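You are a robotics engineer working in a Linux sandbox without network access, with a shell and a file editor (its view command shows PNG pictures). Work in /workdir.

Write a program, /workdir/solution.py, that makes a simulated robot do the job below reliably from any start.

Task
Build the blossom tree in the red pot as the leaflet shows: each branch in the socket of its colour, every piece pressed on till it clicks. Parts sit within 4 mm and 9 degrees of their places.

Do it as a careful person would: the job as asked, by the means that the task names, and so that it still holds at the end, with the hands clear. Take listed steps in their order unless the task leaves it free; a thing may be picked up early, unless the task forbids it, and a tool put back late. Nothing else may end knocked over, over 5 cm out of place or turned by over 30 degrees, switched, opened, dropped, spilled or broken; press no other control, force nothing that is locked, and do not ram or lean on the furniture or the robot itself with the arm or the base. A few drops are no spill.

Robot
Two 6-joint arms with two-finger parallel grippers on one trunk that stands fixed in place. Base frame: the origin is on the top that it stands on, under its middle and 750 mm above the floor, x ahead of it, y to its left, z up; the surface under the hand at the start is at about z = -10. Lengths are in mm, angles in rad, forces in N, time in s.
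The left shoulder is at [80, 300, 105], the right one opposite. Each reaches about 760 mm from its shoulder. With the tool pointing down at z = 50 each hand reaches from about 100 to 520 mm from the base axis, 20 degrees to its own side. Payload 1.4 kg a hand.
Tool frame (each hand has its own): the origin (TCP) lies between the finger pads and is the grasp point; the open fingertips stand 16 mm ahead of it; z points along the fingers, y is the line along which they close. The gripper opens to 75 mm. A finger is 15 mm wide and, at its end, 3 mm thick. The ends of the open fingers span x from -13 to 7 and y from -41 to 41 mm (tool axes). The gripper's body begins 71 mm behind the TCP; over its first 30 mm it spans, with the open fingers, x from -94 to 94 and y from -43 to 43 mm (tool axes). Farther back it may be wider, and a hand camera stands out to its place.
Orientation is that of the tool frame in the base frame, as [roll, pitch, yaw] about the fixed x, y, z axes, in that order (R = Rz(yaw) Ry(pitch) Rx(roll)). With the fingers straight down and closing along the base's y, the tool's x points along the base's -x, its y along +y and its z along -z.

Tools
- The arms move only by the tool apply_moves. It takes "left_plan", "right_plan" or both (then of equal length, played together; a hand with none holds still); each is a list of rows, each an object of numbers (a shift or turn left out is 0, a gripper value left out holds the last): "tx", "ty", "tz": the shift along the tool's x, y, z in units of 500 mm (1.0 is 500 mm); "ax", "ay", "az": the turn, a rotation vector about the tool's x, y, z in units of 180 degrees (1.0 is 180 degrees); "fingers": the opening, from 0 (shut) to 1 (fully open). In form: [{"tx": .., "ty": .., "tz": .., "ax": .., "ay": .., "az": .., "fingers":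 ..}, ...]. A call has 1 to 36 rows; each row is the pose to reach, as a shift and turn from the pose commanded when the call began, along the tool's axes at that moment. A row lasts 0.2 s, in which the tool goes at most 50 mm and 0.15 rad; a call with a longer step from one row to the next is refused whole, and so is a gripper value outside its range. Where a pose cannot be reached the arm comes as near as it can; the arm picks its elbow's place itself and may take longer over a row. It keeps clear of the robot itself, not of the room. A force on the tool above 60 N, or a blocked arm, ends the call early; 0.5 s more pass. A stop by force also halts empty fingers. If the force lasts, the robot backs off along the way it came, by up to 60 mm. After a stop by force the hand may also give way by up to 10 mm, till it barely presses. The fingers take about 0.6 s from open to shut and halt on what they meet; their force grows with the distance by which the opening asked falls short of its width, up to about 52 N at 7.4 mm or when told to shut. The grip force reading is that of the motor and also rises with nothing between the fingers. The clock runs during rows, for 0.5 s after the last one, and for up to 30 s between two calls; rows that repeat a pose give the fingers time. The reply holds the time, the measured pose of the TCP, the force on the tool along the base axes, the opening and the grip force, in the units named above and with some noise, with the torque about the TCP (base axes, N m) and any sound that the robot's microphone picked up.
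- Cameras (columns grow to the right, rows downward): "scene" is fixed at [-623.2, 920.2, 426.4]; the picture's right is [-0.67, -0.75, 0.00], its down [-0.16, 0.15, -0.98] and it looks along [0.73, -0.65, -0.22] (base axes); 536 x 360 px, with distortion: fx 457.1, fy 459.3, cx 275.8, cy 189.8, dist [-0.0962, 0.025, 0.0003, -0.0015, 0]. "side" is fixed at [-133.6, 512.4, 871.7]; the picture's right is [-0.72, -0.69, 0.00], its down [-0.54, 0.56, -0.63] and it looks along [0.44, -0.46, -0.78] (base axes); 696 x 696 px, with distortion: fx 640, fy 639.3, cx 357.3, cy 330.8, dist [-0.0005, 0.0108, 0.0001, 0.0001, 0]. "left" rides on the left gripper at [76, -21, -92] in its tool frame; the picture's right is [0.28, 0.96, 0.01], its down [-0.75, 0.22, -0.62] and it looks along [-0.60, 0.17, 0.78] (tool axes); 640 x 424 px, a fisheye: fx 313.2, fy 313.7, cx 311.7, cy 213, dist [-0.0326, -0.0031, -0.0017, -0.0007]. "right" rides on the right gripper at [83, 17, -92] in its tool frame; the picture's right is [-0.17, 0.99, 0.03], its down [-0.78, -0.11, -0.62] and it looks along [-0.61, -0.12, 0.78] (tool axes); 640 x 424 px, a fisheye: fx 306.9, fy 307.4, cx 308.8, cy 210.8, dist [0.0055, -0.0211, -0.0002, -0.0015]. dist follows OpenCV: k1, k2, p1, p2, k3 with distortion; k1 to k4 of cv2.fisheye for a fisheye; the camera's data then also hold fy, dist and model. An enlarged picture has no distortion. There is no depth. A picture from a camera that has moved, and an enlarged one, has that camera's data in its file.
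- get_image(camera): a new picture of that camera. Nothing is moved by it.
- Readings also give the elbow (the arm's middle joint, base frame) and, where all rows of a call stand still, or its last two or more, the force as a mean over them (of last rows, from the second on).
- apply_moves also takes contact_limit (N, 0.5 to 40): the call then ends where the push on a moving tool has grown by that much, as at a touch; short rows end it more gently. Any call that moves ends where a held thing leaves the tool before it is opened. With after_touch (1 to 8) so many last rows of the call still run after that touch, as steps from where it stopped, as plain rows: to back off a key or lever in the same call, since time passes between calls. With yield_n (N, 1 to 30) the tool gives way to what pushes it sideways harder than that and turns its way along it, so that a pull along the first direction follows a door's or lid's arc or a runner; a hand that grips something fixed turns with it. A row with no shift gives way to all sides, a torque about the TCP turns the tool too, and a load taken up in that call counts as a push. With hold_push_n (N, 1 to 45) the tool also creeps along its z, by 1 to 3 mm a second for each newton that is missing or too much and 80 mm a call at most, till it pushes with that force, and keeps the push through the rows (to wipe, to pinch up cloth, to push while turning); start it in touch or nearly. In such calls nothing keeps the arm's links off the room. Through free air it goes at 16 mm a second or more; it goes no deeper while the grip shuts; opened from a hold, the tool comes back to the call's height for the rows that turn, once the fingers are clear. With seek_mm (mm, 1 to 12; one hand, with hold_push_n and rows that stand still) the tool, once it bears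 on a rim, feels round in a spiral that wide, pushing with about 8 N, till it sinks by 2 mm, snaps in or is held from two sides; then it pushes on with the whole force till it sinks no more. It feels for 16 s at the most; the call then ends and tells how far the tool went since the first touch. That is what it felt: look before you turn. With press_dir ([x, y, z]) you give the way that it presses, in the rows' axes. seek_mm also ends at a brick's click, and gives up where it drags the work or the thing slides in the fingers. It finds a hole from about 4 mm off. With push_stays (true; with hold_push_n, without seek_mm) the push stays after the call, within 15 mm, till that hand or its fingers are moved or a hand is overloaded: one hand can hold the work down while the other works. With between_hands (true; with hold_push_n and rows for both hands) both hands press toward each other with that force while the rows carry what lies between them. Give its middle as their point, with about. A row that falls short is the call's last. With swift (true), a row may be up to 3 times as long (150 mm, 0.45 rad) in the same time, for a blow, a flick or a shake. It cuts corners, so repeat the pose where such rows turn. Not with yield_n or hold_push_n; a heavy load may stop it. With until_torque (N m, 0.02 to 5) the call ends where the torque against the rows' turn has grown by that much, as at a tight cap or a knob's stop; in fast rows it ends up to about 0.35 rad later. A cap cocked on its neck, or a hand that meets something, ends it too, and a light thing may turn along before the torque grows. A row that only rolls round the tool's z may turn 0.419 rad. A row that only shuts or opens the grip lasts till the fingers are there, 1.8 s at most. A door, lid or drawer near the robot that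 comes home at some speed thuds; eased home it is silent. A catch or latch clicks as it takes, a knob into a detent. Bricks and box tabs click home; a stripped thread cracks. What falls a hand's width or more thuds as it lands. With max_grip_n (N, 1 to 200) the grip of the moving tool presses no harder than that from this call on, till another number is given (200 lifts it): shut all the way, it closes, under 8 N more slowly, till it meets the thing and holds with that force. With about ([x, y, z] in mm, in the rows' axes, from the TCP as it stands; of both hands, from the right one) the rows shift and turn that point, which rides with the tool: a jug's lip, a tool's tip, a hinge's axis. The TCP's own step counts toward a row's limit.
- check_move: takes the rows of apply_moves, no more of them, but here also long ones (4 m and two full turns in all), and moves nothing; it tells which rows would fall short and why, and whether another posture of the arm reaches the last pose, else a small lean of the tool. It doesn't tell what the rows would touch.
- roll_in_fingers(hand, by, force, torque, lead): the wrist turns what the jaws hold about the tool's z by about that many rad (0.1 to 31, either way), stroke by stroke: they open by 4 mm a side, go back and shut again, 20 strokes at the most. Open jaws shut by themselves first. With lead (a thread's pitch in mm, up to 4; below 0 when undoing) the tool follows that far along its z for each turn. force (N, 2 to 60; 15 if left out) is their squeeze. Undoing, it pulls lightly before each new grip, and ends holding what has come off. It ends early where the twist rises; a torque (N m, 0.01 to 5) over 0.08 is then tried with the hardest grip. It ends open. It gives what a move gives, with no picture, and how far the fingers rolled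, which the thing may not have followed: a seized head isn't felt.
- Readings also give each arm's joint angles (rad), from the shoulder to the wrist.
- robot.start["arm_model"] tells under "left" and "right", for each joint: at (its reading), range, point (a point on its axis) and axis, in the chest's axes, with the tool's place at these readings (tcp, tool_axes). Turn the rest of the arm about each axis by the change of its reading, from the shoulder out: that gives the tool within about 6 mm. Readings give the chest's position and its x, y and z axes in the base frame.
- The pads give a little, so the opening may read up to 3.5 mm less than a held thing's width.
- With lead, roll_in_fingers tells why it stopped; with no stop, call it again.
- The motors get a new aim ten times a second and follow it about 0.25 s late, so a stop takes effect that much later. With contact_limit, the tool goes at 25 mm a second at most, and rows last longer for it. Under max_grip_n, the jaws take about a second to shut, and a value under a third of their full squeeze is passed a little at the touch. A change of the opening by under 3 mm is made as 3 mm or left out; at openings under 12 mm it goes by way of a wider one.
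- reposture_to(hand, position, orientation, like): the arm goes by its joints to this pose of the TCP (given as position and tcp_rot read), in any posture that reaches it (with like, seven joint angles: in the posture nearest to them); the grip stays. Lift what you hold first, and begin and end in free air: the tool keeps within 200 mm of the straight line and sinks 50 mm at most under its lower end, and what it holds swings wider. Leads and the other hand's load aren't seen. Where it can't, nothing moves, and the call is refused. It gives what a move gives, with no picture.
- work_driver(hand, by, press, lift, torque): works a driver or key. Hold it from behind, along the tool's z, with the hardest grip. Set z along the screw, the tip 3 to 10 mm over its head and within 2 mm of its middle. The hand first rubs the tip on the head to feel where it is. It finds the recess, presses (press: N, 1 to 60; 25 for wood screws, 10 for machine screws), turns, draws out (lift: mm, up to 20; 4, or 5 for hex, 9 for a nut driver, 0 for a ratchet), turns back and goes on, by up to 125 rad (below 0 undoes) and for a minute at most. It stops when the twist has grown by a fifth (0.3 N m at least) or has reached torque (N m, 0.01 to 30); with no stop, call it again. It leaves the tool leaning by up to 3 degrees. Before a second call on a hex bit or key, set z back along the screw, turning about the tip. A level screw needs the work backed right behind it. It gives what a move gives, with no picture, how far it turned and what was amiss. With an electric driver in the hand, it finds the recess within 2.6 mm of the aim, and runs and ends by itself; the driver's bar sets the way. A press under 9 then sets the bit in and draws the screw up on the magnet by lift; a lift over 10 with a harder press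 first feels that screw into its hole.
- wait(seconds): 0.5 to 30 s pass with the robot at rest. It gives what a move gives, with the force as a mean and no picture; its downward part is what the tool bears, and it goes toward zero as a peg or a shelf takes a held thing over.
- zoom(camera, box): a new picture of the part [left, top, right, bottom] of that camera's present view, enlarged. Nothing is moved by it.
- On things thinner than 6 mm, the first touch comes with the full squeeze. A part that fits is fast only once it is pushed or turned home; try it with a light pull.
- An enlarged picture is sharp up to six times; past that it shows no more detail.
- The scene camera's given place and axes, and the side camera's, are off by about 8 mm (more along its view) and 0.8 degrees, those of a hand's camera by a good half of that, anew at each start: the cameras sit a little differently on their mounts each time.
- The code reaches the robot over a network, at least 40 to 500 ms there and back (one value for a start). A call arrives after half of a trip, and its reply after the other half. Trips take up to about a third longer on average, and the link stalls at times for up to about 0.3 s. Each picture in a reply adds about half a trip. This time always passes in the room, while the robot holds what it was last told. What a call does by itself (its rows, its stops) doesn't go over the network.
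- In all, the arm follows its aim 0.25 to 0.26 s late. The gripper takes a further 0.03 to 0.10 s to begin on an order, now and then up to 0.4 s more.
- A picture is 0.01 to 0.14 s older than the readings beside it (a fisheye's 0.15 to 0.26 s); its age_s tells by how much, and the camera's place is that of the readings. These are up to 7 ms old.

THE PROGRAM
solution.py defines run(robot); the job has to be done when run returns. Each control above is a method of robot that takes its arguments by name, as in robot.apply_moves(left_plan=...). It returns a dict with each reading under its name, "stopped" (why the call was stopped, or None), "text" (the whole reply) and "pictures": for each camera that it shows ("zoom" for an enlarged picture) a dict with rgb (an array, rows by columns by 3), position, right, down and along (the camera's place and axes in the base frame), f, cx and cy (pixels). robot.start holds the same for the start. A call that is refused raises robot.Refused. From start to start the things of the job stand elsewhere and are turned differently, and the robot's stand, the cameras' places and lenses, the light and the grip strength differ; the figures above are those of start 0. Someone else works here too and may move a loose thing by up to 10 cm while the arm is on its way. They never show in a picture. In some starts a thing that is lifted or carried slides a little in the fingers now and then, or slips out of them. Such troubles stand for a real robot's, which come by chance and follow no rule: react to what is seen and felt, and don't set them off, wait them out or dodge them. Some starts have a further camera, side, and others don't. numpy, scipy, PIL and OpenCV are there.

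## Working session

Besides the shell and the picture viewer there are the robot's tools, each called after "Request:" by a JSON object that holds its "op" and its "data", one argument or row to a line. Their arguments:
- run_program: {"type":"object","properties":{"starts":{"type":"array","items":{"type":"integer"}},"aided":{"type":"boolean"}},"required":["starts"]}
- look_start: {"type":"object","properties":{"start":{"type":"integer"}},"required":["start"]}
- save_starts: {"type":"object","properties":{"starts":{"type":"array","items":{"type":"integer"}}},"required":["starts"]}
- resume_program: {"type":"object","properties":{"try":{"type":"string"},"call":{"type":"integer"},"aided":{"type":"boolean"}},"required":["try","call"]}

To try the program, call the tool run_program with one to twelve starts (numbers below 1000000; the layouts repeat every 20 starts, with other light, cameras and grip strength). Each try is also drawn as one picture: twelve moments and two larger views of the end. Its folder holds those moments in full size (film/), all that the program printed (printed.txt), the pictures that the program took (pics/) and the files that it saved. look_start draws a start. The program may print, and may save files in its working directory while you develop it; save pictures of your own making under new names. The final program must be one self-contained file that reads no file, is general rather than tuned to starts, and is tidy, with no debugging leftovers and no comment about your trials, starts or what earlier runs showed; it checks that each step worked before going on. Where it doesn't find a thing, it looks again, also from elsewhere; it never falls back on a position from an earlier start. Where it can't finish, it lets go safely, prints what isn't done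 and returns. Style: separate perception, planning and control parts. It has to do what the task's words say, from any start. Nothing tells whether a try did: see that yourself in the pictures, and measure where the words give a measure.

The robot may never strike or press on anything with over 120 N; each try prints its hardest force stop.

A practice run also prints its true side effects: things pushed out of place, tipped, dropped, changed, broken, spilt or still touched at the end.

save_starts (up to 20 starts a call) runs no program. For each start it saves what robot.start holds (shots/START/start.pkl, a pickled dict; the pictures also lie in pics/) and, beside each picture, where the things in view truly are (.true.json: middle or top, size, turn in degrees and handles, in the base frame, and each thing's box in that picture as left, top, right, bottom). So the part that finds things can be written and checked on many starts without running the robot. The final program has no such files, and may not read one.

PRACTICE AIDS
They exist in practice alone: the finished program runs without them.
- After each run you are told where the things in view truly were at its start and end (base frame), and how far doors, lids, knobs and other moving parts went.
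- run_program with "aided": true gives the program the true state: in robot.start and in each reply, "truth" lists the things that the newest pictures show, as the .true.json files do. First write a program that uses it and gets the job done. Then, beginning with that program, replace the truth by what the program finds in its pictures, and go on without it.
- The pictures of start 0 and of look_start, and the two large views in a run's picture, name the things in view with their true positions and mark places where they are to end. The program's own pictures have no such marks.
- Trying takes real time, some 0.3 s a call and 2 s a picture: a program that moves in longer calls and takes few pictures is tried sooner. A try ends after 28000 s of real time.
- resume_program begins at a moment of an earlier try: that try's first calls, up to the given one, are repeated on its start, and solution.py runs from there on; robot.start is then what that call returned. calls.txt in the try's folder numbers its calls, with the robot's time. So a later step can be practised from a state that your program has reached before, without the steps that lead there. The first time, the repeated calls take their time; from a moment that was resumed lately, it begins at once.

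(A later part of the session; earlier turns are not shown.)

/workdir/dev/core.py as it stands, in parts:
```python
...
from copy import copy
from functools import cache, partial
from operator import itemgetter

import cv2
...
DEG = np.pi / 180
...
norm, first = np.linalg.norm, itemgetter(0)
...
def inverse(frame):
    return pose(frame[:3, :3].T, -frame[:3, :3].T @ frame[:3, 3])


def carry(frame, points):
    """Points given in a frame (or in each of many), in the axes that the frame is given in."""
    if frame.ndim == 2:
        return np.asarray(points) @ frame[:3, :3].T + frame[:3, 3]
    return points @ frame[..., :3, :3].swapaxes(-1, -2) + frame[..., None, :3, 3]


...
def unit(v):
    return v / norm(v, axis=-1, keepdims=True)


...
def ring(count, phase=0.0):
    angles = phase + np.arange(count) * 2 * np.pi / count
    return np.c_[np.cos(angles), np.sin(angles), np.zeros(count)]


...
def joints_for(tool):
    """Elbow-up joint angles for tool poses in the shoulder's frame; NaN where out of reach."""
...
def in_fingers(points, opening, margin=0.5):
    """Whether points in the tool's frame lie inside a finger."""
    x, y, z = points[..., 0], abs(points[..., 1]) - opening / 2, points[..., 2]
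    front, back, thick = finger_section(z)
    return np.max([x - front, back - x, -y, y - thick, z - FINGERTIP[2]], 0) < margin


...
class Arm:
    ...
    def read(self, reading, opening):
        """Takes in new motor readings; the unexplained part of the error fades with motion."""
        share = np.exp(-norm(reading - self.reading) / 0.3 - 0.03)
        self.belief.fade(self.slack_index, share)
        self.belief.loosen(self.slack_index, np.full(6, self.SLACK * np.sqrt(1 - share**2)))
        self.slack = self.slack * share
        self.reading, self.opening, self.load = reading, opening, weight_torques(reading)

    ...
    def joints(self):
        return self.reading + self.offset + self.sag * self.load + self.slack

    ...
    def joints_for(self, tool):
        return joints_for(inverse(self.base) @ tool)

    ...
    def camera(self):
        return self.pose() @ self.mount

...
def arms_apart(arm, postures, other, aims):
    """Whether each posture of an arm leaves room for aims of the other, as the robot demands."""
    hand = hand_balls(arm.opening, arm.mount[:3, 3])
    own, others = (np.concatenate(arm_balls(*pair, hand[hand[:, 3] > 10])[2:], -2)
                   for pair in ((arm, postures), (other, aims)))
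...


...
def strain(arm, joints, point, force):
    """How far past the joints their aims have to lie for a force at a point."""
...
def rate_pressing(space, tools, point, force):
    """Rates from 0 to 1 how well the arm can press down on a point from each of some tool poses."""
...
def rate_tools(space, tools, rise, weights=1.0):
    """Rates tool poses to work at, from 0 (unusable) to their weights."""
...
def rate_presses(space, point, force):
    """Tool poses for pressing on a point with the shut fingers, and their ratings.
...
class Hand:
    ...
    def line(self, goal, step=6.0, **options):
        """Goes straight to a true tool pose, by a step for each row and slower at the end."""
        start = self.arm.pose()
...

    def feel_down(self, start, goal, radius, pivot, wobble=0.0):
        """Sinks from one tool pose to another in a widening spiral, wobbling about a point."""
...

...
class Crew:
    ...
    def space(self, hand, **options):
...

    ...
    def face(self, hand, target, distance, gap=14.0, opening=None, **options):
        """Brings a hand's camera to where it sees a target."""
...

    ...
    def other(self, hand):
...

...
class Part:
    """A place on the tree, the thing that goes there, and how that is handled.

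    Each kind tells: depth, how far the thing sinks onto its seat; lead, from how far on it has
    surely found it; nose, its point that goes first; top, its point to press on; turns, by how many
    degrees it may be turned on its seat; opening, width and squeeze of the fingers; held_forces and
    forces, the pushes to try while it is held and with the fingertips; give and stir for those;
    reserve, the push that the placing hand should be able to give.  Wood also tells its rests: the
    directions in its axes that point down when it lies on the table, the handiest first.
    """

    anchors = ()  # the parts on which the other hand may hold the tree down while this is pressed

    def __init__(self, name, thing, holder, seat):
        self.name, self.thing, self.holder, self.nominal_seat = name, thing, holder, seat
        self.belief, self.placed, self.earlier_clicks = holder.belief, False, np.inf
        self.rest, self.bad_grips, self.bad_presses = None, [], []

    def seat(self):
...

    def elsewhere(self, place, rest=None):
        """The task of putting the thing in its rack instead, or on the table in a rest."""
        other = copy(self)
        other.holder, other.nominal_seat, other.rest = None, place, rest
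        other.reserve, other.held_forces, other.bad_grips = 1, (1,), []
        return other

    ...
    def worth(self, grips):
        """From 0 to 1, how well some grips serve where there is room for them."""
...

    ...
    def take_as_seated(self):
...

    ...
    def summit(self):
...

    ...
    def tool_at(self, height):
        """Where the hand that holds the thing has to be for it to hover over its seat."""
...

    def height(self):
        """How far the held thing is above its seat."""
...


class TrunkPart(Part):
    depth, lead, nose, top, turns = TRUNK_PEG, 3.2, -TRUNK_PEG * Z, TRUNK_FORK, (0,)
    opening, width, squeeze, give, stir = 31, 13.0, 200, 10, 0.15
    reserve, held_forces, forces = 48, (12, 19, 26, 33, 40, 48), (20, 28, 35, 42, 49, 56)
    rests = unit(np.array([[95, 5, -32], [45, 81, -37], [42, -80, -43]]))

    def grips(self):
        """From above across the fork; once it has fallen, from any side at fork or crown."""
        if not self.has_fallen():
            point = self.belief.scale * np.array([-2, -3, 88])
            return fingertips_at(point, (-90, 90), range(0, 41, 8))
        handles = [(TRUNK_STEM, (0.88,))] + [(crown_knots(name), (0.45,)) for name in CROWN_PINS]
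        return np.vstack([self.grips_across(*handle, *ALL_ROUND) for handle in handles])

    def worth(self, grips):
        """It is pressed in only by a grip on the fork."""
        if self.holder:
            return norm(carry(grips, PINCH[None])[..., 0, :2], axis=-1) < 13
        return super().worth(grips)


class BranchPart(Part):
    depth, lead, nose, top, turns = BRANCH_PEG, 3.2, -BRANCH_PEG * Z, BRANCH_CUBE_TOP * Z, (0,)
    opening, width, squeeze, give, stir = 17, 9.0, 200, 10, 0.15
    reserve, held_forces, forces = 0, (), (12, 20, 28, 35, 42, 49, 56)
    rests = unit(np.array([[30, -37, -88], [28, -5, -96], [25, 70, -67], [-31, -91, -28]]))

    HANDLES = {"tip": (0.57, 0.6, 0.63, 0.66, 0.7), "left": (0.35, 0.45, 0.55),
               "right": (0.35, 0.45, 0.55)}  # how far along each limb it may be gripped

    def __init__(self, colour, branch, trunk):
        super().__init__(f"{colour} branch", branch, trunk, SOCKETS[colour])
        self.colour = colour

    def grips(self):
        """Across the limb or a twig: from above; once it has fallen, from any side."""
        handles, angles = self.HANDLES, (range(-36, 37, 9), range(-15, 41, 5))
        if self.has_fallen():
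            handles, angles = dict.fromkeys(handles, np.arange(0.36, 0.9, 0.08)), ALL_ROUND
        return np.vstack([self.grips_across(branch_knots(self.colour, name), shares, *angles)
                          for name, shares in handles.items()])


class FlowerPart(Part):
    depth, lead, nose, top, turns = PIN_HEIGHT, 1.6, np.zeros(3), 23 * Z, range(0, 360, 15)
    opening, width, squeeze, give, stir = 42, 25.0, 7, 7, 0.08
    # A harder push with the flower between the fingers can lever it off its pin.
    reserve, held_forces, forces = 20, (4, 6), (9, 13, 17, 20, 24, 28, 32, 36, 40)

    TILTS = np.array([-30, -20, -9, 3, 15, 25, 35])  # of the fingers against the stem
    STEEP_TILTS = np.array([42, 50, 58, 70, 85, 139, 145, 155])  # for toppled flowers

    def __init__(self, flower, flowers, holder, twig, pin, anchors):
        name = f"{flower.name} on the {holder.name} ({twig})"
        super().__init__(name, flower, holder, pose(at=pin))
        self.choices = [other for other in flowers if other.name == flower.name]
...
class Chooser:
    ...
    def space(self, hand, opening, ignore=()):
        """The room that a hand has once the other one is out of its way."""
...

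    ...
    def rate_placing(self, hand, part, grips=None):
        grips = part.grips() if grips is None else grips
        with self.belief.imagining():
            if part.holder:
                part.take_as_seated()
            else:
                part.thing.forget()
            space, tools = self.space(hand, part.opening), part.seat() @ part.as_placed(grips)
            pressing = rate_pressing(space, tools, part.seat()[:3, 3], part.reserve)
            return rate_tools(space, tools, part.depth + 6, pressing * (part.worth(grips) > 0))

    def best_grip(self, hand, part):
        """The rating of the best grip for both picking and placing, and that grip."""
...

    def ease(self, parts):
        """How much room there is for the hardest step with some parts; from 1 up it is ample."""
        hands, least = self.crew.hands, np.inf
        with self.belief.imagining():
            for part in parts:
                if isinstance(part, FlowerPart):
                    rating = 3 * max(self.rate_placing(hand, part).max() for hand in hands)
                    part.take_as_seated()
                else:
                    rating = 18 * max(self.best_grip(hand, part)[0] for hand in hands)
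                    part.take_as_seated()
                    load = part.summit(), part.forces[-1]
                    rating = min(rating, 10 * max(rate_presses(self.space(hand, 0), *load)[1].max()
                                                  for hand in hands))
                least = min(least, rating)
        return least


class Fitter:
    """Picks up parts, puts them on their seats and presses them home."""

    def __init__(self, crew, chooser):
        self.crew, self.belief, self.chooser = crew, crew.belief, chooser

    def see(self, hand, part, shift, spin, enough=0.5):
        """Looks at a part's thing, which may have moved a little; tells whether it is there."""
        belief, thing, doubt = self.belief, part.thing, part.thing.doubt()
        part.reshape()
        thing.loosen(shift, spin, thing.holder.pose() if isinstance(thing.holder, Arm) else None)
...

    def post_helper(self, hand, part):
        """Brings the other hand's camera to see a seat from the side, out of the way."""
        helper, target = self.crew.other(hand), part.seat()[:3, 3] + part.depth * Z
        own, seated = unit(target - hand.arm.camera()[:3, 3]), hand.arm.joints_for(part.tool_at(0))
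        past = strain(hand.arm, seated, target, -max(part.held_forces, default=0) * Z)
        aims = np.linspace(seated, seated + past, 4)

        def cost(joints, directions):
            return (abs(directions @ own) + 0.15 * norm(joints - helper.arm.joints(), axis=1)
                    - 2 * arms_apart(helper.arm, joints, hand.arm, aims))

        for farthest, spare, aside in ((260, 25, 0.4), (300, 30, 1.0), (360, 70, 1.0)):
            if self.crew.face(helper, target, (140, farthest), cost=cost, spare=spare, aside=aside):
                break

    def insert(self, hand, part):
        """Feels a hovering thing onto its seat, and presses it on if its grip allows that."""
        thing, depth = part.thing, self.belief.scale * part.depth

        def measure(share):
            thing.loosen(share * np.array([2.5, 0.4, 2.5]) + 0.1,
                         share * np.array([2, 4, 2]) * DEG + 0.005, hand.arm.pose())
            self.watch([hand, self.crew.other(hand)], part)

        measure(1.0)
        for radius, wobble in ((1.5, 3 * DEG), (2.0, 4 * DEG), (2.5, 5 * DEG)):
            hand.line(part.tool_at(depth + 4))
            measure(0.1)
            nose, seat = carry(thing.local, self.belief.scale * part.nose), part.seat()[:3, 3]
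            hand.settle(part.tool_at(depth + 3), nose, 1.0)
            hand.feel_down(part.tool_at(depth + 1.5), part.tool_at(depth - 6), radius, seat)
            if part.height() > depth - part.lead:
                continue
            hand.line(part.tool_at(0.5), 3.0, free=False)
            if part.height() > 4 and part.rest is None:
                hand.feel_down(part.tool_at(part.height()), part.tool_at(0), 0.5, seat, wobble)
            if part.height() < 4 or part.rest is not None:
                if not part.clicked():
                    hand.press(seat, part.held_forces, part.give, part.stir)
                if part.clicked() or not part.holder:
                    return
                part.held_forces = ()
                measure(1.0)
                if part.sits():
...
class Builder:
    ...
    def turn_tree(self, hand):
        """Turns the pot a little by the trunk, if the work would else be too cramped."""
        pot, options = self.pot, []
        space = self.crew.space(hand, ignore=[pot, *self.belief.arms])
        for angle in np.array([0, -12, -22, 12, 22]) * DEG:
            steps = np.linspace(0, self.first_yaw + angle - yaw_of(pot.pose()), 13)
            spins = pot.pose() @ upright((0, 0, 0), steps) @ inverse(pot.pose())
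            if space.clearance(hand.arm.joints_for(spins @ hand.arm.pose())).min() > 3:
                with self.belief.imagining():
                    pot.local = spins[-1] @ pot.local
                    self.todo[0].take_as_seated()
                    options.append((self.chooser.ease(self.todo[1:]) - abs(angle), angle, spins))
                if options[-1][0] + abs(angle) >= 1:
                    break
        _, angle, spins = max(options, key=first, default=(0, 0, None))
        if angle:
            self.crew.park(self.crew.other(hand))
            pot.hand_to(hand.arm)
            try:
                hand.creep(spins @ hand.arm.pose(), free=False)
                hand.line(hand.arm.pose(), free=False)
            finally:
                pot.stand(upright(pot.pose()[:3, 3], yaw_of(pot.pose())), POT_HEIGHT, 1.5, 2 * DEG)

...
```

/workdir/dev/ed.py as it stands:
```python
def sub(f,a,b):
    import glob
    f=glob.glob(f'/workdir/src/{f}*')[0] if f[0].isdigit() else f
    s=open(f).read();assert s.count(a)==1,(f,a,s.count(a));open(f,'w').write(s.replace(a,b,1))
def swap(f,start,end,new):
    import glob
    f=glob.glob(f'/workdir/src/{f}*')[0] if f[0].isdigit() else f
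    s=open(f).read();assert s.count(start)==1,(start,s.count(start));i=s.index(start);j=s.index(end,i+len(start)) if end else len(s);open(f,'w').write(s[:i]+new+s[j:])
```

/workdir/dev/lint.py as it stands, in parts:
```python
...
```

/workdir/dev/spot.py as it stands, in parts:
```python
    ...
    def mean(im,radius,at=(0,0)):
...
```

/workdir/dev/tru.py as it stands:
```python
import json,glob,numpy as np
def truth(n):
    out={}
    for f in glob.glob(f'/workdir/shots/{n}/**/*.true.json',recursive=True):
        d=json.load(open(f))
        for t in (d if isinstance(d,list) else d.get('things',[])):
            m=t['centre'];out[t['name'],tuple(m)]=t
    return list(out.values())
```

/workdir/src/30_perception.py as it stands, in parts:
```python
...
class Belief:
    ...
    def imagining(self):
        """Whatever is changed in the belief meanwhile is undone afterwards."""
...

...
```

```bash
cd /workdir/dev; cat > q.py <<'E'
from ed import *
sub('70','''    reserve, the push that the placing hand should be able to give.  Wood also tells its rests: the
    directions in its axes that point down when it lies on the table, the handiest first.
''','''    reserves, the push that the placing hand should be able to give and the one that it must.  Wood
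    also tells its rests: the directions in its axes that point down when it lies on the table, the
    handiest first.
''')
sub('70','other.reserve, other.held_forces, other.bad_grips = 1, (1,), []','other.reserves, other.held_forces, other.bad_grips = (1, 1), (1,), []')
sub('70','    reserve, held_forces, forces = 48, (12','    reserves, held_forces, forces = (48, 48), (12')
sub('70','    reserve, held_forces, forces = 0, ()','    reserves, held_forces, forces = (0, 0), ()')
sub('70','    reserve, held_forces, forces = 20, (4','    reserves, held_forces, forces = (20, 9), (4')
sub('70','''            pressing = rate_pressing(space, tools, part.seat()[:3, 3], part.reserve)
            return rate_tools(space, tools, part.depth + 6, pressing * (part.worth(grips) > 0))
''','''            ample, scant = (rate_pressing(space, tools, part.seat()[:3, 3], force)
                            for force in part.reserves)
            weights = np.maximum(ample, 0.2 * scant) * (part.worth(grips) > 0)
            return rate_tools(space, tools, part.depth + 6, weights)
''')
swap('70','    def ease(self, parts):','\n\nclass Fitter','''    def ease(self, parts):
        """From 0 to 1, how much room there is for the hardest step with some parts."""
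        def placing(hand, part):
            if isinstance(part, FlowerPart):
                return 3 * self.rate_placing(hand, part).max()
            return 18 * self.best_grip(hand, part)[0]

        def pressing(hand, part):
            part.take_as_seated()
            return 10 * rate_presses(self.space(hand, 0), part.summit(), part.forces[-1])[1].max()

        least = 1.0
        with self.belief.imagining():
            for part, rate in product(parts, (placing, pressing)):
                rating = least and rate(self.crew.left, part)
                if rating < least:
                    least = np.clip(rate(self.crew.right, part), rating, least)
        return least
''')
sub('00','from functools import cache, partial\n','from functools import cache, partial\nfrom itertools import product\n')
sub('80','if options[-1][0] + abs(angle) >= 1:','if options[-1][0] + abs(angle) > 0.99:')
E
python3 q.py; python3 build.py; python3 lint.py; (python3 mock.py > mock_all.txt 2>&1 &) ; sed -n '/^class Outline/,/^def locate/p' ../src/30_perception.py
```

```text
unused []
class Outline:
    """Visible points of the outline of a thing or of an arm's fingertips, in its own frame."""

    def __init__(self, owner, points, normals, materials):
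        self.owner, self.points, self.normals, self.materials = owner, points, normals, materials
        self.hues = np.array(list(HUES.values()))[materials]

    def place(self, picture, to_camera):
        self.scale = self.owner.belief.scale if isinstance(self.owner, Thing) else 1.0
        self.frame = to_camera @ self.owner.pose()
        self.seen = carry(self.frame, self.scale * self.points)
        self.pixels = picture.project(self.seen)
        self.per_mm = picture.focal[0] / np.median(self.seen[:, 2])


def paint(belief, picture):
    """Draws all solids from far to near; gives the map of their numbers and their outlines."""
    to_camera, solids = inverse(picture.arm.camera()), []
    items = [(thing, thing.shape, belief.scale) for thing in belief.things]
    items += [(arm, Shape(finger_solids(arm.opening)), 1.0) for arm in belief.arms]
    for owner, shape, scale in items:
        seen = carry(to_camera @ owner.pose(), scale * shape.points)
        pixels, starts = picture.project(seen).astype(np.float32), shape.starts[:-1]
        depths = norm(np.add.reduceat(seen, starts), axis=1) / np.diff(shape.starts)
        shown = ((np.minimum.reduceat(seen[:, 2], starts) > 5)
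                 & (np.maximum.reduceat(pixels, starts) > 0).all(1)
                 & (np.minimum.reduceat(pixels, starts) < picture.size).all(1))
        for i in np.flatnonzero(shown):
            hull = starts[i] + cv2.convexHull(pixels[starts[i]:shape.starts[i + 1]],
                                              returnPoints=False)[:, 0]
            solids.append((depths[i], owner, shape.materials[i],
                           np.c_[pixels[hull], np.c_[shape.points[hull], np.ones(len(hull))]
                                 / seen[hull, 2:]]))
    solids.sort(key=lambda solid: -solid[0])
    numbers = np.full(picture.rgb.shape[:2], -1, np.int32)
    for i, solid in enumerate(solids):
        cv2.fillConvexPoly(numbers, np.round(16 * solid[3][:, :2]).astype(np.int32), i, shift=4)
    return numbers, solids


def behind_fingers(belief, picture, points):
    rays = unit(picture.arm.camera()[:3, 3] - points)
    ways = points + np.arange(0, 30, 2)[:, None, None] * rays
    return np.any([in_fingers(carry(inverse(arm.pose()), ways), arm.opening)
                   for arm in belief.arms], (0, 1))


def outlines(belief, picture, owners, spacing=4.0):
    """The outlines that the belief expects in a picture."""
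    numbers, solids = paint(belief, picture)
    wanted = [i for i, solid in enumerate(solids) if solid[1] in owners and solid[2] < len(HUES)]
    if not wanted:
        return []
    begin = np.vstack([solids[i][3] for i in wanted])
    run = np.vstack([np.roll(solids[i][3], -1, 0) for i in wanted]) - begin
    lengths = norm(run[:, :2], axis=1) + 1e-9
    ends = np.cumsum(lengths)
    marks = np.arange(spacing / 2, ends[-1], spacing)
    edge = np.searchsorted(ends, marks)
    at = begin[edge] + run[edge] * (1 - (ends[edge] - marks) / lengths[edge])[:, None]
    inside = (at[:, :2] > 6).all(1) & (at[:, :2] < picture.size - 7).all(1)
    at, edge = at[inside], edge[inside]
    normals = run[edge][:, [1, 0]] * [1, -1] / lengths[edge, None]
    number = np.repeat(wanted, [len(solids[i][3]) for i in wanted])[edge]
    materials = np.array([solid[2] for solid in solids] + [-1])

    def beside(distance):
        return numbers[tuple(np.round(at[:, :2] + distance * normals).astype(int).T[::-1])]

    free = beside(-1.2) == number
    for distance in (1.5, 4):
        behind = materials[beside(distance)]
        free &= (beside(distance) < number) & (behind != materials[number]) & (behind != PLAIN)
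    out = []
    for owner in owners:
        own = free & np.array([solid[1] is owner for solid in solids])[number]
        if isinstance(owner, Thing):
            own[own] = ~behind_fingers(belief, picture, owner.point(at[own, 2:5] / at[own, 5:]))
        if own.sum() >= 12:
            out.append(Outline(owner, at[own, 2:5] / at[own, 5:], normals[own],
                               materials[number[own]]))
    return out


def colour_share(belief, picture, thing, material):
    """How far the picture shows a material where the belief expects it on a thing."""
    numbers, solids = paint(belief, picture)
    family = [other for other in belief.things if other.root() is thing]
    own = [solid[1] in family and MATERIALS[solid[2]] == material for solid in solids]
    pixels = picture.rgb[np.array(own + [False])[numbers]]
    return likeness(pixels[None], HUES[material]).mean() if len(pixels) > 20 else 0.0


def find_edges(picture, outline, reach):
    """For each outline point: how far out along its normal the best edge lies, and its score."""
    steps = np.arange(-np.ceil(reach) - 3, np.ceil(reach) + 3.01, 0.5)
    normals = outline.normals[:, None]
    line = outline.pixels[:, None] + steps[:, None] * normals
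    strip = np.mean([sample(picture.rgb, line + side * normals[..., ::-1] * [1, -1])
                     for side in (-1.5, 0, 1.5)], 0)
    slope, steps = contrast(strip[:, 8:-4] - strip[:, 4:-8]), steps[6:-6]
    like = likeness(strip, outline.hues[:, None])
    score = edge_score(slope, like[:, 2:-10], like[:, 10:-2]) * np.exp(-0.5 * (steps / reach) ** 2)
    score = score[:, 1:-1]
    score *= (slope[:, 1:-1] >= slope[:, :-2]) & (slope[:, 1:-1] > slope[:, 2:])
    rows, best = np.arange(len(score)), score.argmax(1)
    before, peak, after = (slope[rows, best + k] for k in range(3))
    fine = np.clip(0.5 * (before - after) / (before - 2 * peak + after - 1e-6), -0.5, 0.5)
    return steps[best + 1] + 0.5 * fine, score[rows, best]


def find_shift(picture, outline, reach):
    """The shift in the picture, within reach, at which the whole outline fits best; its score."""
    cell = max(1.0, reach / 30, 0.5 * outline.per_mm)
    small = cv2.resize(picture.rgb, None, fx=1 / cell, fy=1 / cell, interpolation=cv2.INTER_AREA)
    span = int(np.ceil(reach / cell))
    chosen = slice(None, None, max(1, len(outline.pixels) // 120))
    pixels, normals = (outline.pixels[chosen] + 0.5) / cell - 0.5, outline.normals[chosen]

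    def around(image, at):
        padded, (x, y) = np.pad(image, span + 4, mode="edge"), np.round(at).astype(int).T + 4
        return np.lib.stride_tricks.sliding_window_view(padded, (2 * span + 1,) * 2)[y, x]

    slope, inner, outer = np.zeros((3, len(pixels), 2 * span + 1, 2 * span + 1), np.float32)
    across, down = (cv2.Sobel(small, -1, *order, scale=0.25) for order in ((1, 0), (0, 1)))
    slopes = [contrast(np.float32(x) * across + np.float32(y) * down) for x, y, _ in ring(16)[:8]]
    bins = np.round(np.arctan2(normals[:, 1], normals[:, 0]) * 8 / np.pi) % 8
    for k in range(8):
        slope[bins == k] = around(np.maximum(slopes[k] - slopes[k - 4], 0) / 2, pixels[bins == k])
    for material in set(outline.materials[chosen]):
        like = likeness(small, HUES[MATERIALS[material]])
        own = outline.materials[chosen] == material
        inner[own], outer[own] = (around(like, (pixels + d * normals)[own]) for d in (-1.5, 1.5))
    shifts = np.stack(np.meshgrid(*[np.arange(-span, span + 1)] * 2), -1)
    total = edge_score(slope, inner, outer).mean(0) * (1 - 0.15 * (shifts**2).sum(2) / span**2)
    return cell * shifts.reshape(-1, 2)[total.argmax()], total.max()


def relative_rows(belief, owner, camera_motion):
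    """How an owner's pose against the camera, and its size, change with the belief's errors."""
    rows = np.zeros((7, len(belief.cov)))
    rows[:6] = adjoint(inverse(owner.pose())) @ (owner.motion() - camera_motion)
    rows[6, belief.scale_index] = isinstance(owner, Thing)
    return rows


def outline_rows(picture, outline):
    """How far each outline point moves along its normal with the owner's pose and size."""
    seen = outline.seen
    sideways = outline.normals * picture.focal / seen[:, 2:]
    slope = np.c_[sideways, -(sideways * seen[:, :2]).sum(1) / seen[:, 2]] @ outline.frame[:3, :3]
    return np.c_[slope, np.cross(outline.scale * outline.points, slope),
                 (slope * outline.points).sum(1)]


def evidence(outline, rows, misses, weights):
    """Condenses edge measurements, allowing for blur and for the shapes' own small errors."""
    rows = np.c_[rows, np.ones(len(rows))]
    weight, pull = rows.T @ (rows * weights[:, None]), rows.T @ (weights * misses)
    blur = weight[:7, 7] / (weight[7, 7] + 1 / 0.4**2)
    weight, pull = weight[:7, :7] - np.outer(blur, weight[7, :7]), pull[:7] - blur * pull[7]
    centre = outline.scale * outline.points.mean(0)
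    noise = np.zeros((7, 7))
    noise[:6, :6] = adjoint(pose(at=centre)) * ([0.06] * 3 + [0.15 * DEG] * 3)
    noise[:3, 6] = 0.004 * outline.seen.mean(0) @ outline.frame[:3, :3]
    soften = np.linalg.inv(np.eye(7) + weight @ noise @ noise.T)
    return soften @ weight, soften @ pull


def align(belief, picture, owners):
    """Fits the belief to a picture; gives for each owner the share of its outline that fits."""
    taken, cov, shares = np.zeros(len(belief.cov)), belief.cov, {}
    for stage, reach_mm in enumerate((None, 3.0, 2.0, 1.3, 0.8, 0.5)):
        if stage in (0, 1, 3):
            expected = outlines(belief, picture, owners)
        to_camera, motion = inverse(picture.arm.camera()), picture.arm.camera_motion()
        parts, shares = [], {}
        for outline in expected:
            outline.place(picture, to_camera)
            link = relative_rows(belief, outline.owner, motion)
            rows = outline_rows(picture, outline)
            doubt = np.sqrt(np.percentile((rows @ (link @ belief.cov @ link.T) * rows).sum(1), 90))
            if reach_mm is None:
                if doubt < outline.per_mm:
                    continue
                shift, _ = find_shift(picture, outline, min(3 * doubt, 200))
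                misses = outline.normals @ shift
                weights = np.full(len(rows), 8 / len(rows) / outline.per_mm**2)
            else:
                reach = max(2.5, min(reach_mm * outline.per_mm * max(1, doubt / outline.per_mm / 6),
                                     3 * doubt + outline.per_mm))
                misses, scores = find_edges(picture, outline, reach)
                weights = ((scores > 0.08) * np.minimum(scores / 0.3, 1) / 2
                           / (1 + (misses / (0.4 * reach)) ** 2) ** 2 / max(1, reach / 4) ** 2)
                near = abs(misses) < max(1.2, 0.3 * outline.per_mm)
                shares[outline.owner] = np.mean((scores > 0.08) & near)
            parts.append((link, *evidence(outline, rows, misses, weights)))
        if parts:
            link, weights, pulls = zip(*parts)
            step, cov = belief.solve(np.vstack(link), block_diag(*weights), np.hstack(pulls), taken)
            belief.nudge(step - taken)
            taken = step
    belief.cov = cov
    return shares


FITS = 0.4  # the share of an outline that has to lie on edges for a thing to count as seen


def observe(belief, picture, owners):
    """Takes in those of the owners that the picture bears out; gives their shares."""
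    picture.arm.read(picture.reading, picture.opening)
    before = belief.snapshot()
    while owners:
        shares = align(belief, picture, owners)
        owners = [owner for owner, share in shares.items() if share >= FITS]
        if len(owners) == len(shares):
            return shares
        belief.restore(before)
    return {}


def locate(belief, picture, thing, guesses, reach_mm, companions=()):
```

```bash
cd /workdir/dev; cat > ins.py <<'E'
import glob,re,sys,numpy as np
from collections import defaultdict
R=defaultdict(list)
for f in sorted(sum((glob.glob(f'/workdir/runs/{r}_start*/log.txt') for r in sys.argv[1:]),[])):
    t=open(f).read()
    for blk in re.split(r'\] PART ',t)[1:]:
        kind=blk.split()[1]
        if kind not in('sprig','blossom'): continue
        for ins in blk.split('bring DONE')[1:]:
            ins=re.split(r'insert DONE|TROUBLE in insert',ins)[0]
            sees=re.findall(r'see (\d+) (left|right) (.*)',ins)
            if not sees or len({s[1] for s in sees})<2: continue
            own=sees[0][1];pre=re.findall(r'see (\d+) (left|right) (.*)',ins.split('feel_down')[0])
            saw=any(kind in s[2] for s in pre if s[1]!=own)
            rounds=len({s[0] for s in sees if s[1]==own})
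            last=re.findall(r'watch off\[([^\]]*)\]',ins.split('feel_down')[-1])
            off=np.hypot(*map(float,last[-1].split()[:2])) if last and 'feel_down' in ins else np.nan
            R[kind,saw].append((rounds>3,off,f.split('/')[-2],sees[0][0]))
for k,v in sorted(R.items()):
    a=np.array([x[:2] for x in v],float);print(k,len(v),'retries',int(a[:,0].sum()),'seated off n',np.isfinite(a[:,1]).sum(),np.nanpercentile(a[:,1],[50,90,100]).round(1),[x[2:] for x in v if x[0]][:5])
E
python3 ins.py 043 044 046 047; sed -n '/^def viewpoints/,/^def [a-z_]*(/p' ../src/40_planning.py | head -32; grep -n "def in_fingers" -A8 ../src/*.py | cut -d- -f3-; cat mock_all.txt
```

```text
('blossom', True) 348 retries 3 seated off n 89 [0.4 0.6 0.8] [('046_start68', '745'), ('046_start69', '881'), ('046_start71', '968')]
('sprig', True) 143 retries 0 seated off n 28 [0.4 0.5 0.6] []
def viewpoints(space, target, distance, gap, rng, cost=None, spare=25.0, aside=0.3, count=6000):
    """Postures from which the arm's camera sees a target past its fingers, the best first.

    cost(joints, directions) rates postures; by default the nearest one is the best.
    """
    arm = space.arm
    outward = target - arm.base[:3, 3]
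    turns = tool_turn(np.arctan2(outward[1], outward[0]) + rng.uniform(-1.9, 1.9, count),
                      rng.uniform(-0.3, 1.0, count), rng.normal(0, 0.25, count))
    rays = unit(rng.uniform([-aside, -0.42, 1], [aside, -0.2, 1], (count, 3)))
    in_tool = carry(arm.mount, rays * rng.uniform(*distance, (count, 1)))
    tools = pose(turns, target - (turns @ in_tool[..., None])[..., 0])
    joints = arm.joints_for(tools)
    usable = (arm.room(joints) > 2 * JOINT_MARGIN) & (abs(joints[:, 4]) < 1.1)
    joints, eyes = joints[usable], (tools[usable] @ arm.mount)[:, :3, 3]
    costs = cost(joints, unit(target - eyes)) if cost else norm(joints - arm.joints(), axis=1)
    for i in np.argsort(costs):
        if space.clearance(joints[i])[0] >= gap and space.in_sight(eyes[i], target, spare):
            yield joints[i]


def fingertips_at(point, headings, tilts, rolls=(0,)):
../src/10_robot.py:131:def in_fingers(points, opening, margin=0.5):
    """Whether points in the tool's frame lie inside a finger."""
    x, y, z = points[..., 0], abs(points[..., 1]) - opening / 2, points[..., 2]
    front, back, thick = finger_section(z)
    return np.max([x - front, back - x, -y, y - thick, z - FINGERTIP[2]], 0) < margin


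def hand_balls(opening, camera_at):
    """Balls that cover the fingers, the gripper's body and the camera, in the tool's frame."""
```

```bash
cd /workdir/dev; cat > q.py <<'E'
from ed import *
swap('70','    def post_helper(self, hand, part):','    def insert(','''    def post_helper(self, hand, part, anew=False):
        """Brings the other hand's camera to see a seat from the side, past the holding fingers.

        Posted anew, it takes a view unlike its present one.
        """
        helper, target = self.crew.other(hand), part.seat()[:3, 3] + part.depth * Z
        own, present = (unit(target - h.arm.camera()[:3, 3]) for h in (hand, helper))
        tool = part.tool_at(0)
        seated, rim = hand.arm.joints_for(tool), carry(part.seat(), 4 * ring(4) + 3 * Z)
        past = strain(hand.arm, seated, target, -max(part.held_forces, default=0) * Z)
        aims = np.linspace(seated, seated + past, 4)

        def cost(joints, directions):
            rays = rim[:, None, None] - np.multiply.outer(np.arange(8, 40, 2), directions)
            hidden = in_fingers(carry(inverse(tool), rays), hand.arm.opening).any(1).mean(0)
            return (abs(directions @ own) + 0.8 * hidden
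                    + anew * (directions @ present > np.cos(25 * DEG))
                    + 0.15 * norm(joints - helper.arm.joints(), axis=1)
                    - 3 * arms_apart(helper.arm, joints, hand.arm, aims))

        for farthest, spare, aside in ((260, 25, 0.4), (300, 30, 1.0), (360, 70, 1.0)):
            if self.crew.face(helper, target, (140, farthest), cost=cost, spare=spare, aside=aside):
                break

''')
sub('70','''        for radius, wobble in ((1.5, 3 * DEG), (2.0, 4 * DEG), (2.5, 5 * DEG)):
            hand.line(part.tool_at(depth + 4))
''','''        for misses, radius in enumerate((1.5, 2.0, 2.5)):
            if misses and part.holder:
                hand.line(part.tool_at(depth + 9))
                self.post_helper(hand, part, anew=True)
                measure(1.0)
            hand.line(part.tool_at(depth + 4))
''')
sub('70','''                hand.feel_down(part.tool_at(part.height()), part.tool_at(0), 0.5, seat, wobble)''','''                wobble = (3 + misses) * DEG
                hand.feel_down(part.tool_at(part.height()), part.tool_at(0), 0.5, seat, wobble)''')
E
python3 q.py; sleep 420; cat mock_all.txt | cut -c1-220
```

```text
20 turn0 lllllrrrrrrrrrrrlrr 158s robot 954s
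21 turn0 lllllrrrrrrrrrrrlrr 134s robot 930s
22 turn-12 lllllrrrlrlrrrrrlrr 227s robot 955s
23 turn0 lllllrrrlrrrrrrrlrr 130s robot 937s
24 turn0 lllllrrrrrrrrrrrrrr 172s robot 924s
```

```bash
cd /workdir/dev; cat mock_all.txt | cut -c1-200 | tail -50; pgrep -af mock.py
```

```text
20 turn0 lllllrrrrrrrrrrrlrr 158s robot 954s
21 turn0 lllllrrrrrrrrrrrlrr 134s robot 930s
22 turn-12 lllllrrrlrlrrrrrlrr 227s robot 955s
23 turn0 lllllrrrlrrrrrrrlrr 130s robot 937s
24 turn0 lllllrrrrrrrrrrrrrr 172s robot 924s
```

```bash
cd /workdir; wc -l src/*.py; diff -r dev/src_052 src
```

```text
   116 src/00_geometry.py
   149 src/10_robot.py
   202 src/20_kit.py
   661 src/30_perception.py
   265 src/40_planning.py
   226 src/50_control.py
   269 src/60_job.py
   635 src/70_fitting.py
   206 src/80_run.py
  2729 total
diff -r dev/src_052/00_geometry.py src/00_geometry.py
9a10
> from itertools import product
diff -r dev/src_052/30_perception.py src/30_perception.py
15a16
>         self.clicks = 0  # how many have been heard
diff -r dev/src_052/50_control.py src/50_control.py
32c32
<         self.heard, self.emptied = "", False
---
>         self.belief, self.emptied = belief, False
42a43,48
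>     def call(self, control, **arguments):
>         """Uses one of the robot's controls, and listens for a click meanwhile."""
>         reply = getattr(self.robot, control)(**arguments)
>         self.belief.clicks += bool(re.search("snap|click", str(reply.get("heard"))))
>         return reply
> 
76c82
<         return "row 3" not in self.robot.check_move(**{f"{self.side}_plan": rows})["text"]
---
>         return "row 3" not in self.call("check_move", **{f"{self.side}_plan": rows})["text"]
83c89
<             self.reply = self.robot.apply_moves(**{f"{self.side}_plan": rows}, **options)
---
>             self.reply = self.call("apply_moves", **{f"{self.side}_plan": rows}, **options)
87d92
<         self.heard += str(self.reply.get("heard") or "")
109,111c114,116
<             self.reply = self.robot.reposture_to(hand=self.side,
<                                                  position=self.value("position").tolist(),
<                                                  orientation=self.value("tcp_rot").tolist())
---
>             self.reply = self.call("reposture_to", hand=self.side,
>                                    position=self.value("position").tolist(),
>                                    orientation=self.value("tcp_rot").tolist())
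184c189
<         arm, rest, last = self.arm, self.aim, 0.0
---
>         arm, rest, last, clicks = self.arm, self.aim, 0.0, self.belief.clicks
187c192
<         for force in () if self.clicked() else forces:
---
>         for force in forces:
191c196
<             if self.clicked() or norm((arm.pose() - before)[:3, 3]) > allowed:
---
>             if self.belief.clicks > clicks or norm((arm.pose() - before)[:3, 3]) > allowed:
207,209d211
<     def clicked(self):
<         return "snap" in self.heard or "click" in self.heard
< 
219c221
<         data = self.robot.zoom(camera=self.side, box=corners)["pictures"]["zoom"]
---
>         data = self.call("zoom", camera=self.side, box=corners)["pictures"]["zoom"]
diff -r dev/src_052/70_fitting.py src/70_fitting.py
17,18c17,19
<     reserve, the push that the placing hand should be able to give.  Wood also tells its rests: the
<     directions in its axes that point down when it lies on the table, the handiest first.
---
>     reserves, the push that the placing hand should be able to give and the one that it must.  Wood
>     also tells its rests: the directions in its axes that point down when it lies on the table, the
>     handiest first.
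25c26
<         self.belief, self.placed, self.clicked = holder.belief, False, False
---
>         self.belief, self.placed, self.earlier_clicks = holder.belief, False, np.inf
38c39
<         other.reserve, other.held_forces, other.bad_grips = 1, (1,), []
---
>         other.reserves, other.held_forces, other.bad_grips = (1, 1), (1,), []
97,104c98,100
<     @contextmanager
<     def listening(self, hand):
<         """Takes a click that comes meanwhile as this part's, even if the step is cut short."""
<         hand.heard = ""
<         try:
<             yield
<         finally:
<             self.clicked = hand.clicked()
---
>     def clicked(self):
>         """Whether there was a click since the thing was brought to its seat."""
>         return self.belief.clicks > self.earlier_clicks
126c122
<     reserve, held_forces, forces = 48, (12, 19, 26, 33, 40, 48), (20, 28, 35, 42, 49, 56)
---
>     reserves, held_forces, forces = (48, 48), (12, 19, 26, 33, 40, 48), (20, 28, 35, 42, 49, 56)
147c143
<     reserve, held_forces, forces = 0, (), (12, 20, 28, 35, 42, 49, 56)
---
>     reserves, held_forces, forces = (0, 0), (), (12, 20, 28, 35, 42, 49, 56)
170c166
<     reserve, held_forces, forces = 20, (4, 6), (9, 13, 17, 20, 24, 28, 32, 36, 40)
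---
>     reserves, held_forces, forces = (20, 9), (4, 6), (9, 13, 17, 20, 24, 28, 32, 36, 40)
235,236c231,234
<             pressing = rate_pressing(space, tools, part.seat()[:3, 3], part.reserve)
<             return rate_tools(space, tools, part.depth + 6, pressing * (part.worth(grips) > 0))
---
>             ample, scant = (rate_pressing(space, tools, part.seat()[:3, 3], force)
>                             for force in part.reserves)
>             weights = np.maximum(ample, 0.2 * scant) * (part.worth(grips) > 0)
>             return rate_tools(space, tools, part.depth + 6, weights)
373,374c371,381
<         """How much room there is for the hardest step with some parts; from 1 up it is ample."""
<         hands, least = self.crew.hands, np.inf
---
>         """From 0 to 1, how much room there is for the hardest step with some parts."""
>         def placing(hand, part):
>             if isinstance(part, FlowerPart):
>                 return 3 * self.rate_placing(hand, part).max()
>             return 18 * self.best_grip(hand, part)[0]
> 
>         def pressing(hand, part):
>             part.take_as_seated()
>             return 10 * rate_presses(self.space(hand, 0), part.summit(), part.forces[-1])[1].max()
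> 
>         least = 1.0
376,386c383,386
<             for part in parts:
<                 if isinstance(part, FlowerPart):
<                     rating = 3 * max(self.rate_placing(hand, part).max() for hand in hands)
<                     part.take_as_seated()
<                 else:
<                     rating = 18 * max(self.best_grip(hand, part)[0] for hand in hands)
<                     part.take_as_seated()
<                     load = part.summit(), part.forces[-1]
<                     rating = min(rating, 10 * max(rate_presses(self.space(hand, 0), *load)[1].max()
<                                                   for hand in hands))
<                 least = min(least, rating)
---
>             for part, rate in product(parts, (placing, pressing)):
>                 rating = least and rate(self.crew.left, part)
>                 if rating < least:
>                     least = np.clip(rate(self.crew.right, part), rating, least)
438c438
<         thing, arm = part.thing, hand.arm
---
>         thing, arm, part.earlier_clicks = part.thing, hand.arm, np.inf
488a489
>             part.earlier_clicks = self.belief.clicks
490,491c491,495
<     def post_helper(self, hand, part):
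<         """Brings the other hand's camera to see a seat from the side, out of the way."""
---
>     def post_helper(self, hand, part, anew=False):
>         """Brings the other hand's camera to see a seat from the side, past the holding fingers.
> 
>         Posted anew, it takes a view unlike its present one.
>         """
493c497,499
<         own, seated = unit(target - hand.arm.camera()[:3, 3]), hand.arm.joints_for(part.tool_at(0))
---
>         own, present = (unit(target - h.arm.camera()[:3, 3]) for h in (hand, helper))
>         tool = part.tool_at(0)
>         seated, rim = hand.arm.joints_for(tool), carry(part.seat(), 4 * ring(4) + 3 * Z)
498,499c504,509
<             return (abs(directions @ own) + 0.15 * norm(joints - helper.arm.joints(), axis=1)
<                     - 2 * arms_apart(helper.arm, joints, hand.arm, aims))
---
>             rays = rim[:, None, None] - np.multiply.outer(np.arange(8, 40, 2), directions)
>             hidden = in_fingers(carry(inverse(tool), rays), hand.arm.opening).any(1).mean(0)
>             return (abs(directions @ own) + 0.8 * hidden
>                     + anew * (directions @ present > np.cos(25 * DEG))
>                     + 0.15 * norm(joints - helper.arm.joints(), axis=1)
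>                     - 3 * arms_apart(helper.arm, joints, hand.arm, aims))
515c525,529
<         for radius, wobble in ((1.5, 3 * DEG), (2.0, 4 * DEG), (2.5, 5 * DEG)):
---
>         for misses, radius in enumerate((1.5, 2.0, 2.5)):
>             if misses and part.holder:
>                 hand.line(part.tool_at(depth + 9))
>                 self.post_helper(hand, part, anew=True)
>                 measure(1.0)
524a539
>                 wobble = (3 + misses) * DEG
527,528c542,544
<                 hand.press(seat, part.held_forces, part.give, part.stir)
<                 if hand.clicked() or not part.holder:
---
>                 if not part.clicked():
>                     hand.press(seat, part.held_forces, part.give, part.stir)
>                 if part.clicked() or not part.holder:
614,615c630,632
<             with part.listening(hand), self.touching(hand, part, stance):
<                 hand.press(part.summit(), forces, part.give, part.stir)
---
>             with self.touching(hand, part, stance):
>                 if not part.clicked():
>                     hand.press(part.summit(), forces, part.give, part.stir)
617c634
<         if not part.clicked:
---
>         if not part.clicked():
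diff -r dev/src_052/80_run.py src/80_run.py
52c52
<                 if options[-1][0] + abs(angle) >= 1:
---
>                 if options[-1][0] + abs(angle) > 0.99:
120c120
<             if not part.clicked:
---
>             if not part.clicked():
122,124c122,123
<                 with part.listening(hand):
<                     self.fitter.insert(hand, part)
<             if part.clicked and part.holder is self.pot:
---
>                 self.fitter.insert(hand, part)
>             if part.clicked() and part.holder is self.pot:
127c126
<         if part.holder and not part.clicked:
---
>         if part.holder and not part.clicked():
150c149
<         if part.clicked and not part.placed:
---
>         if part.clicked() and not part.placed:
159c158
<         if part.holder and part.placed and not part.clicked and not self.fitter.is_seated(part):
---
>         if part.holder and part.placed and not part.clicked() and not self.fitter.is_seated(part):
```

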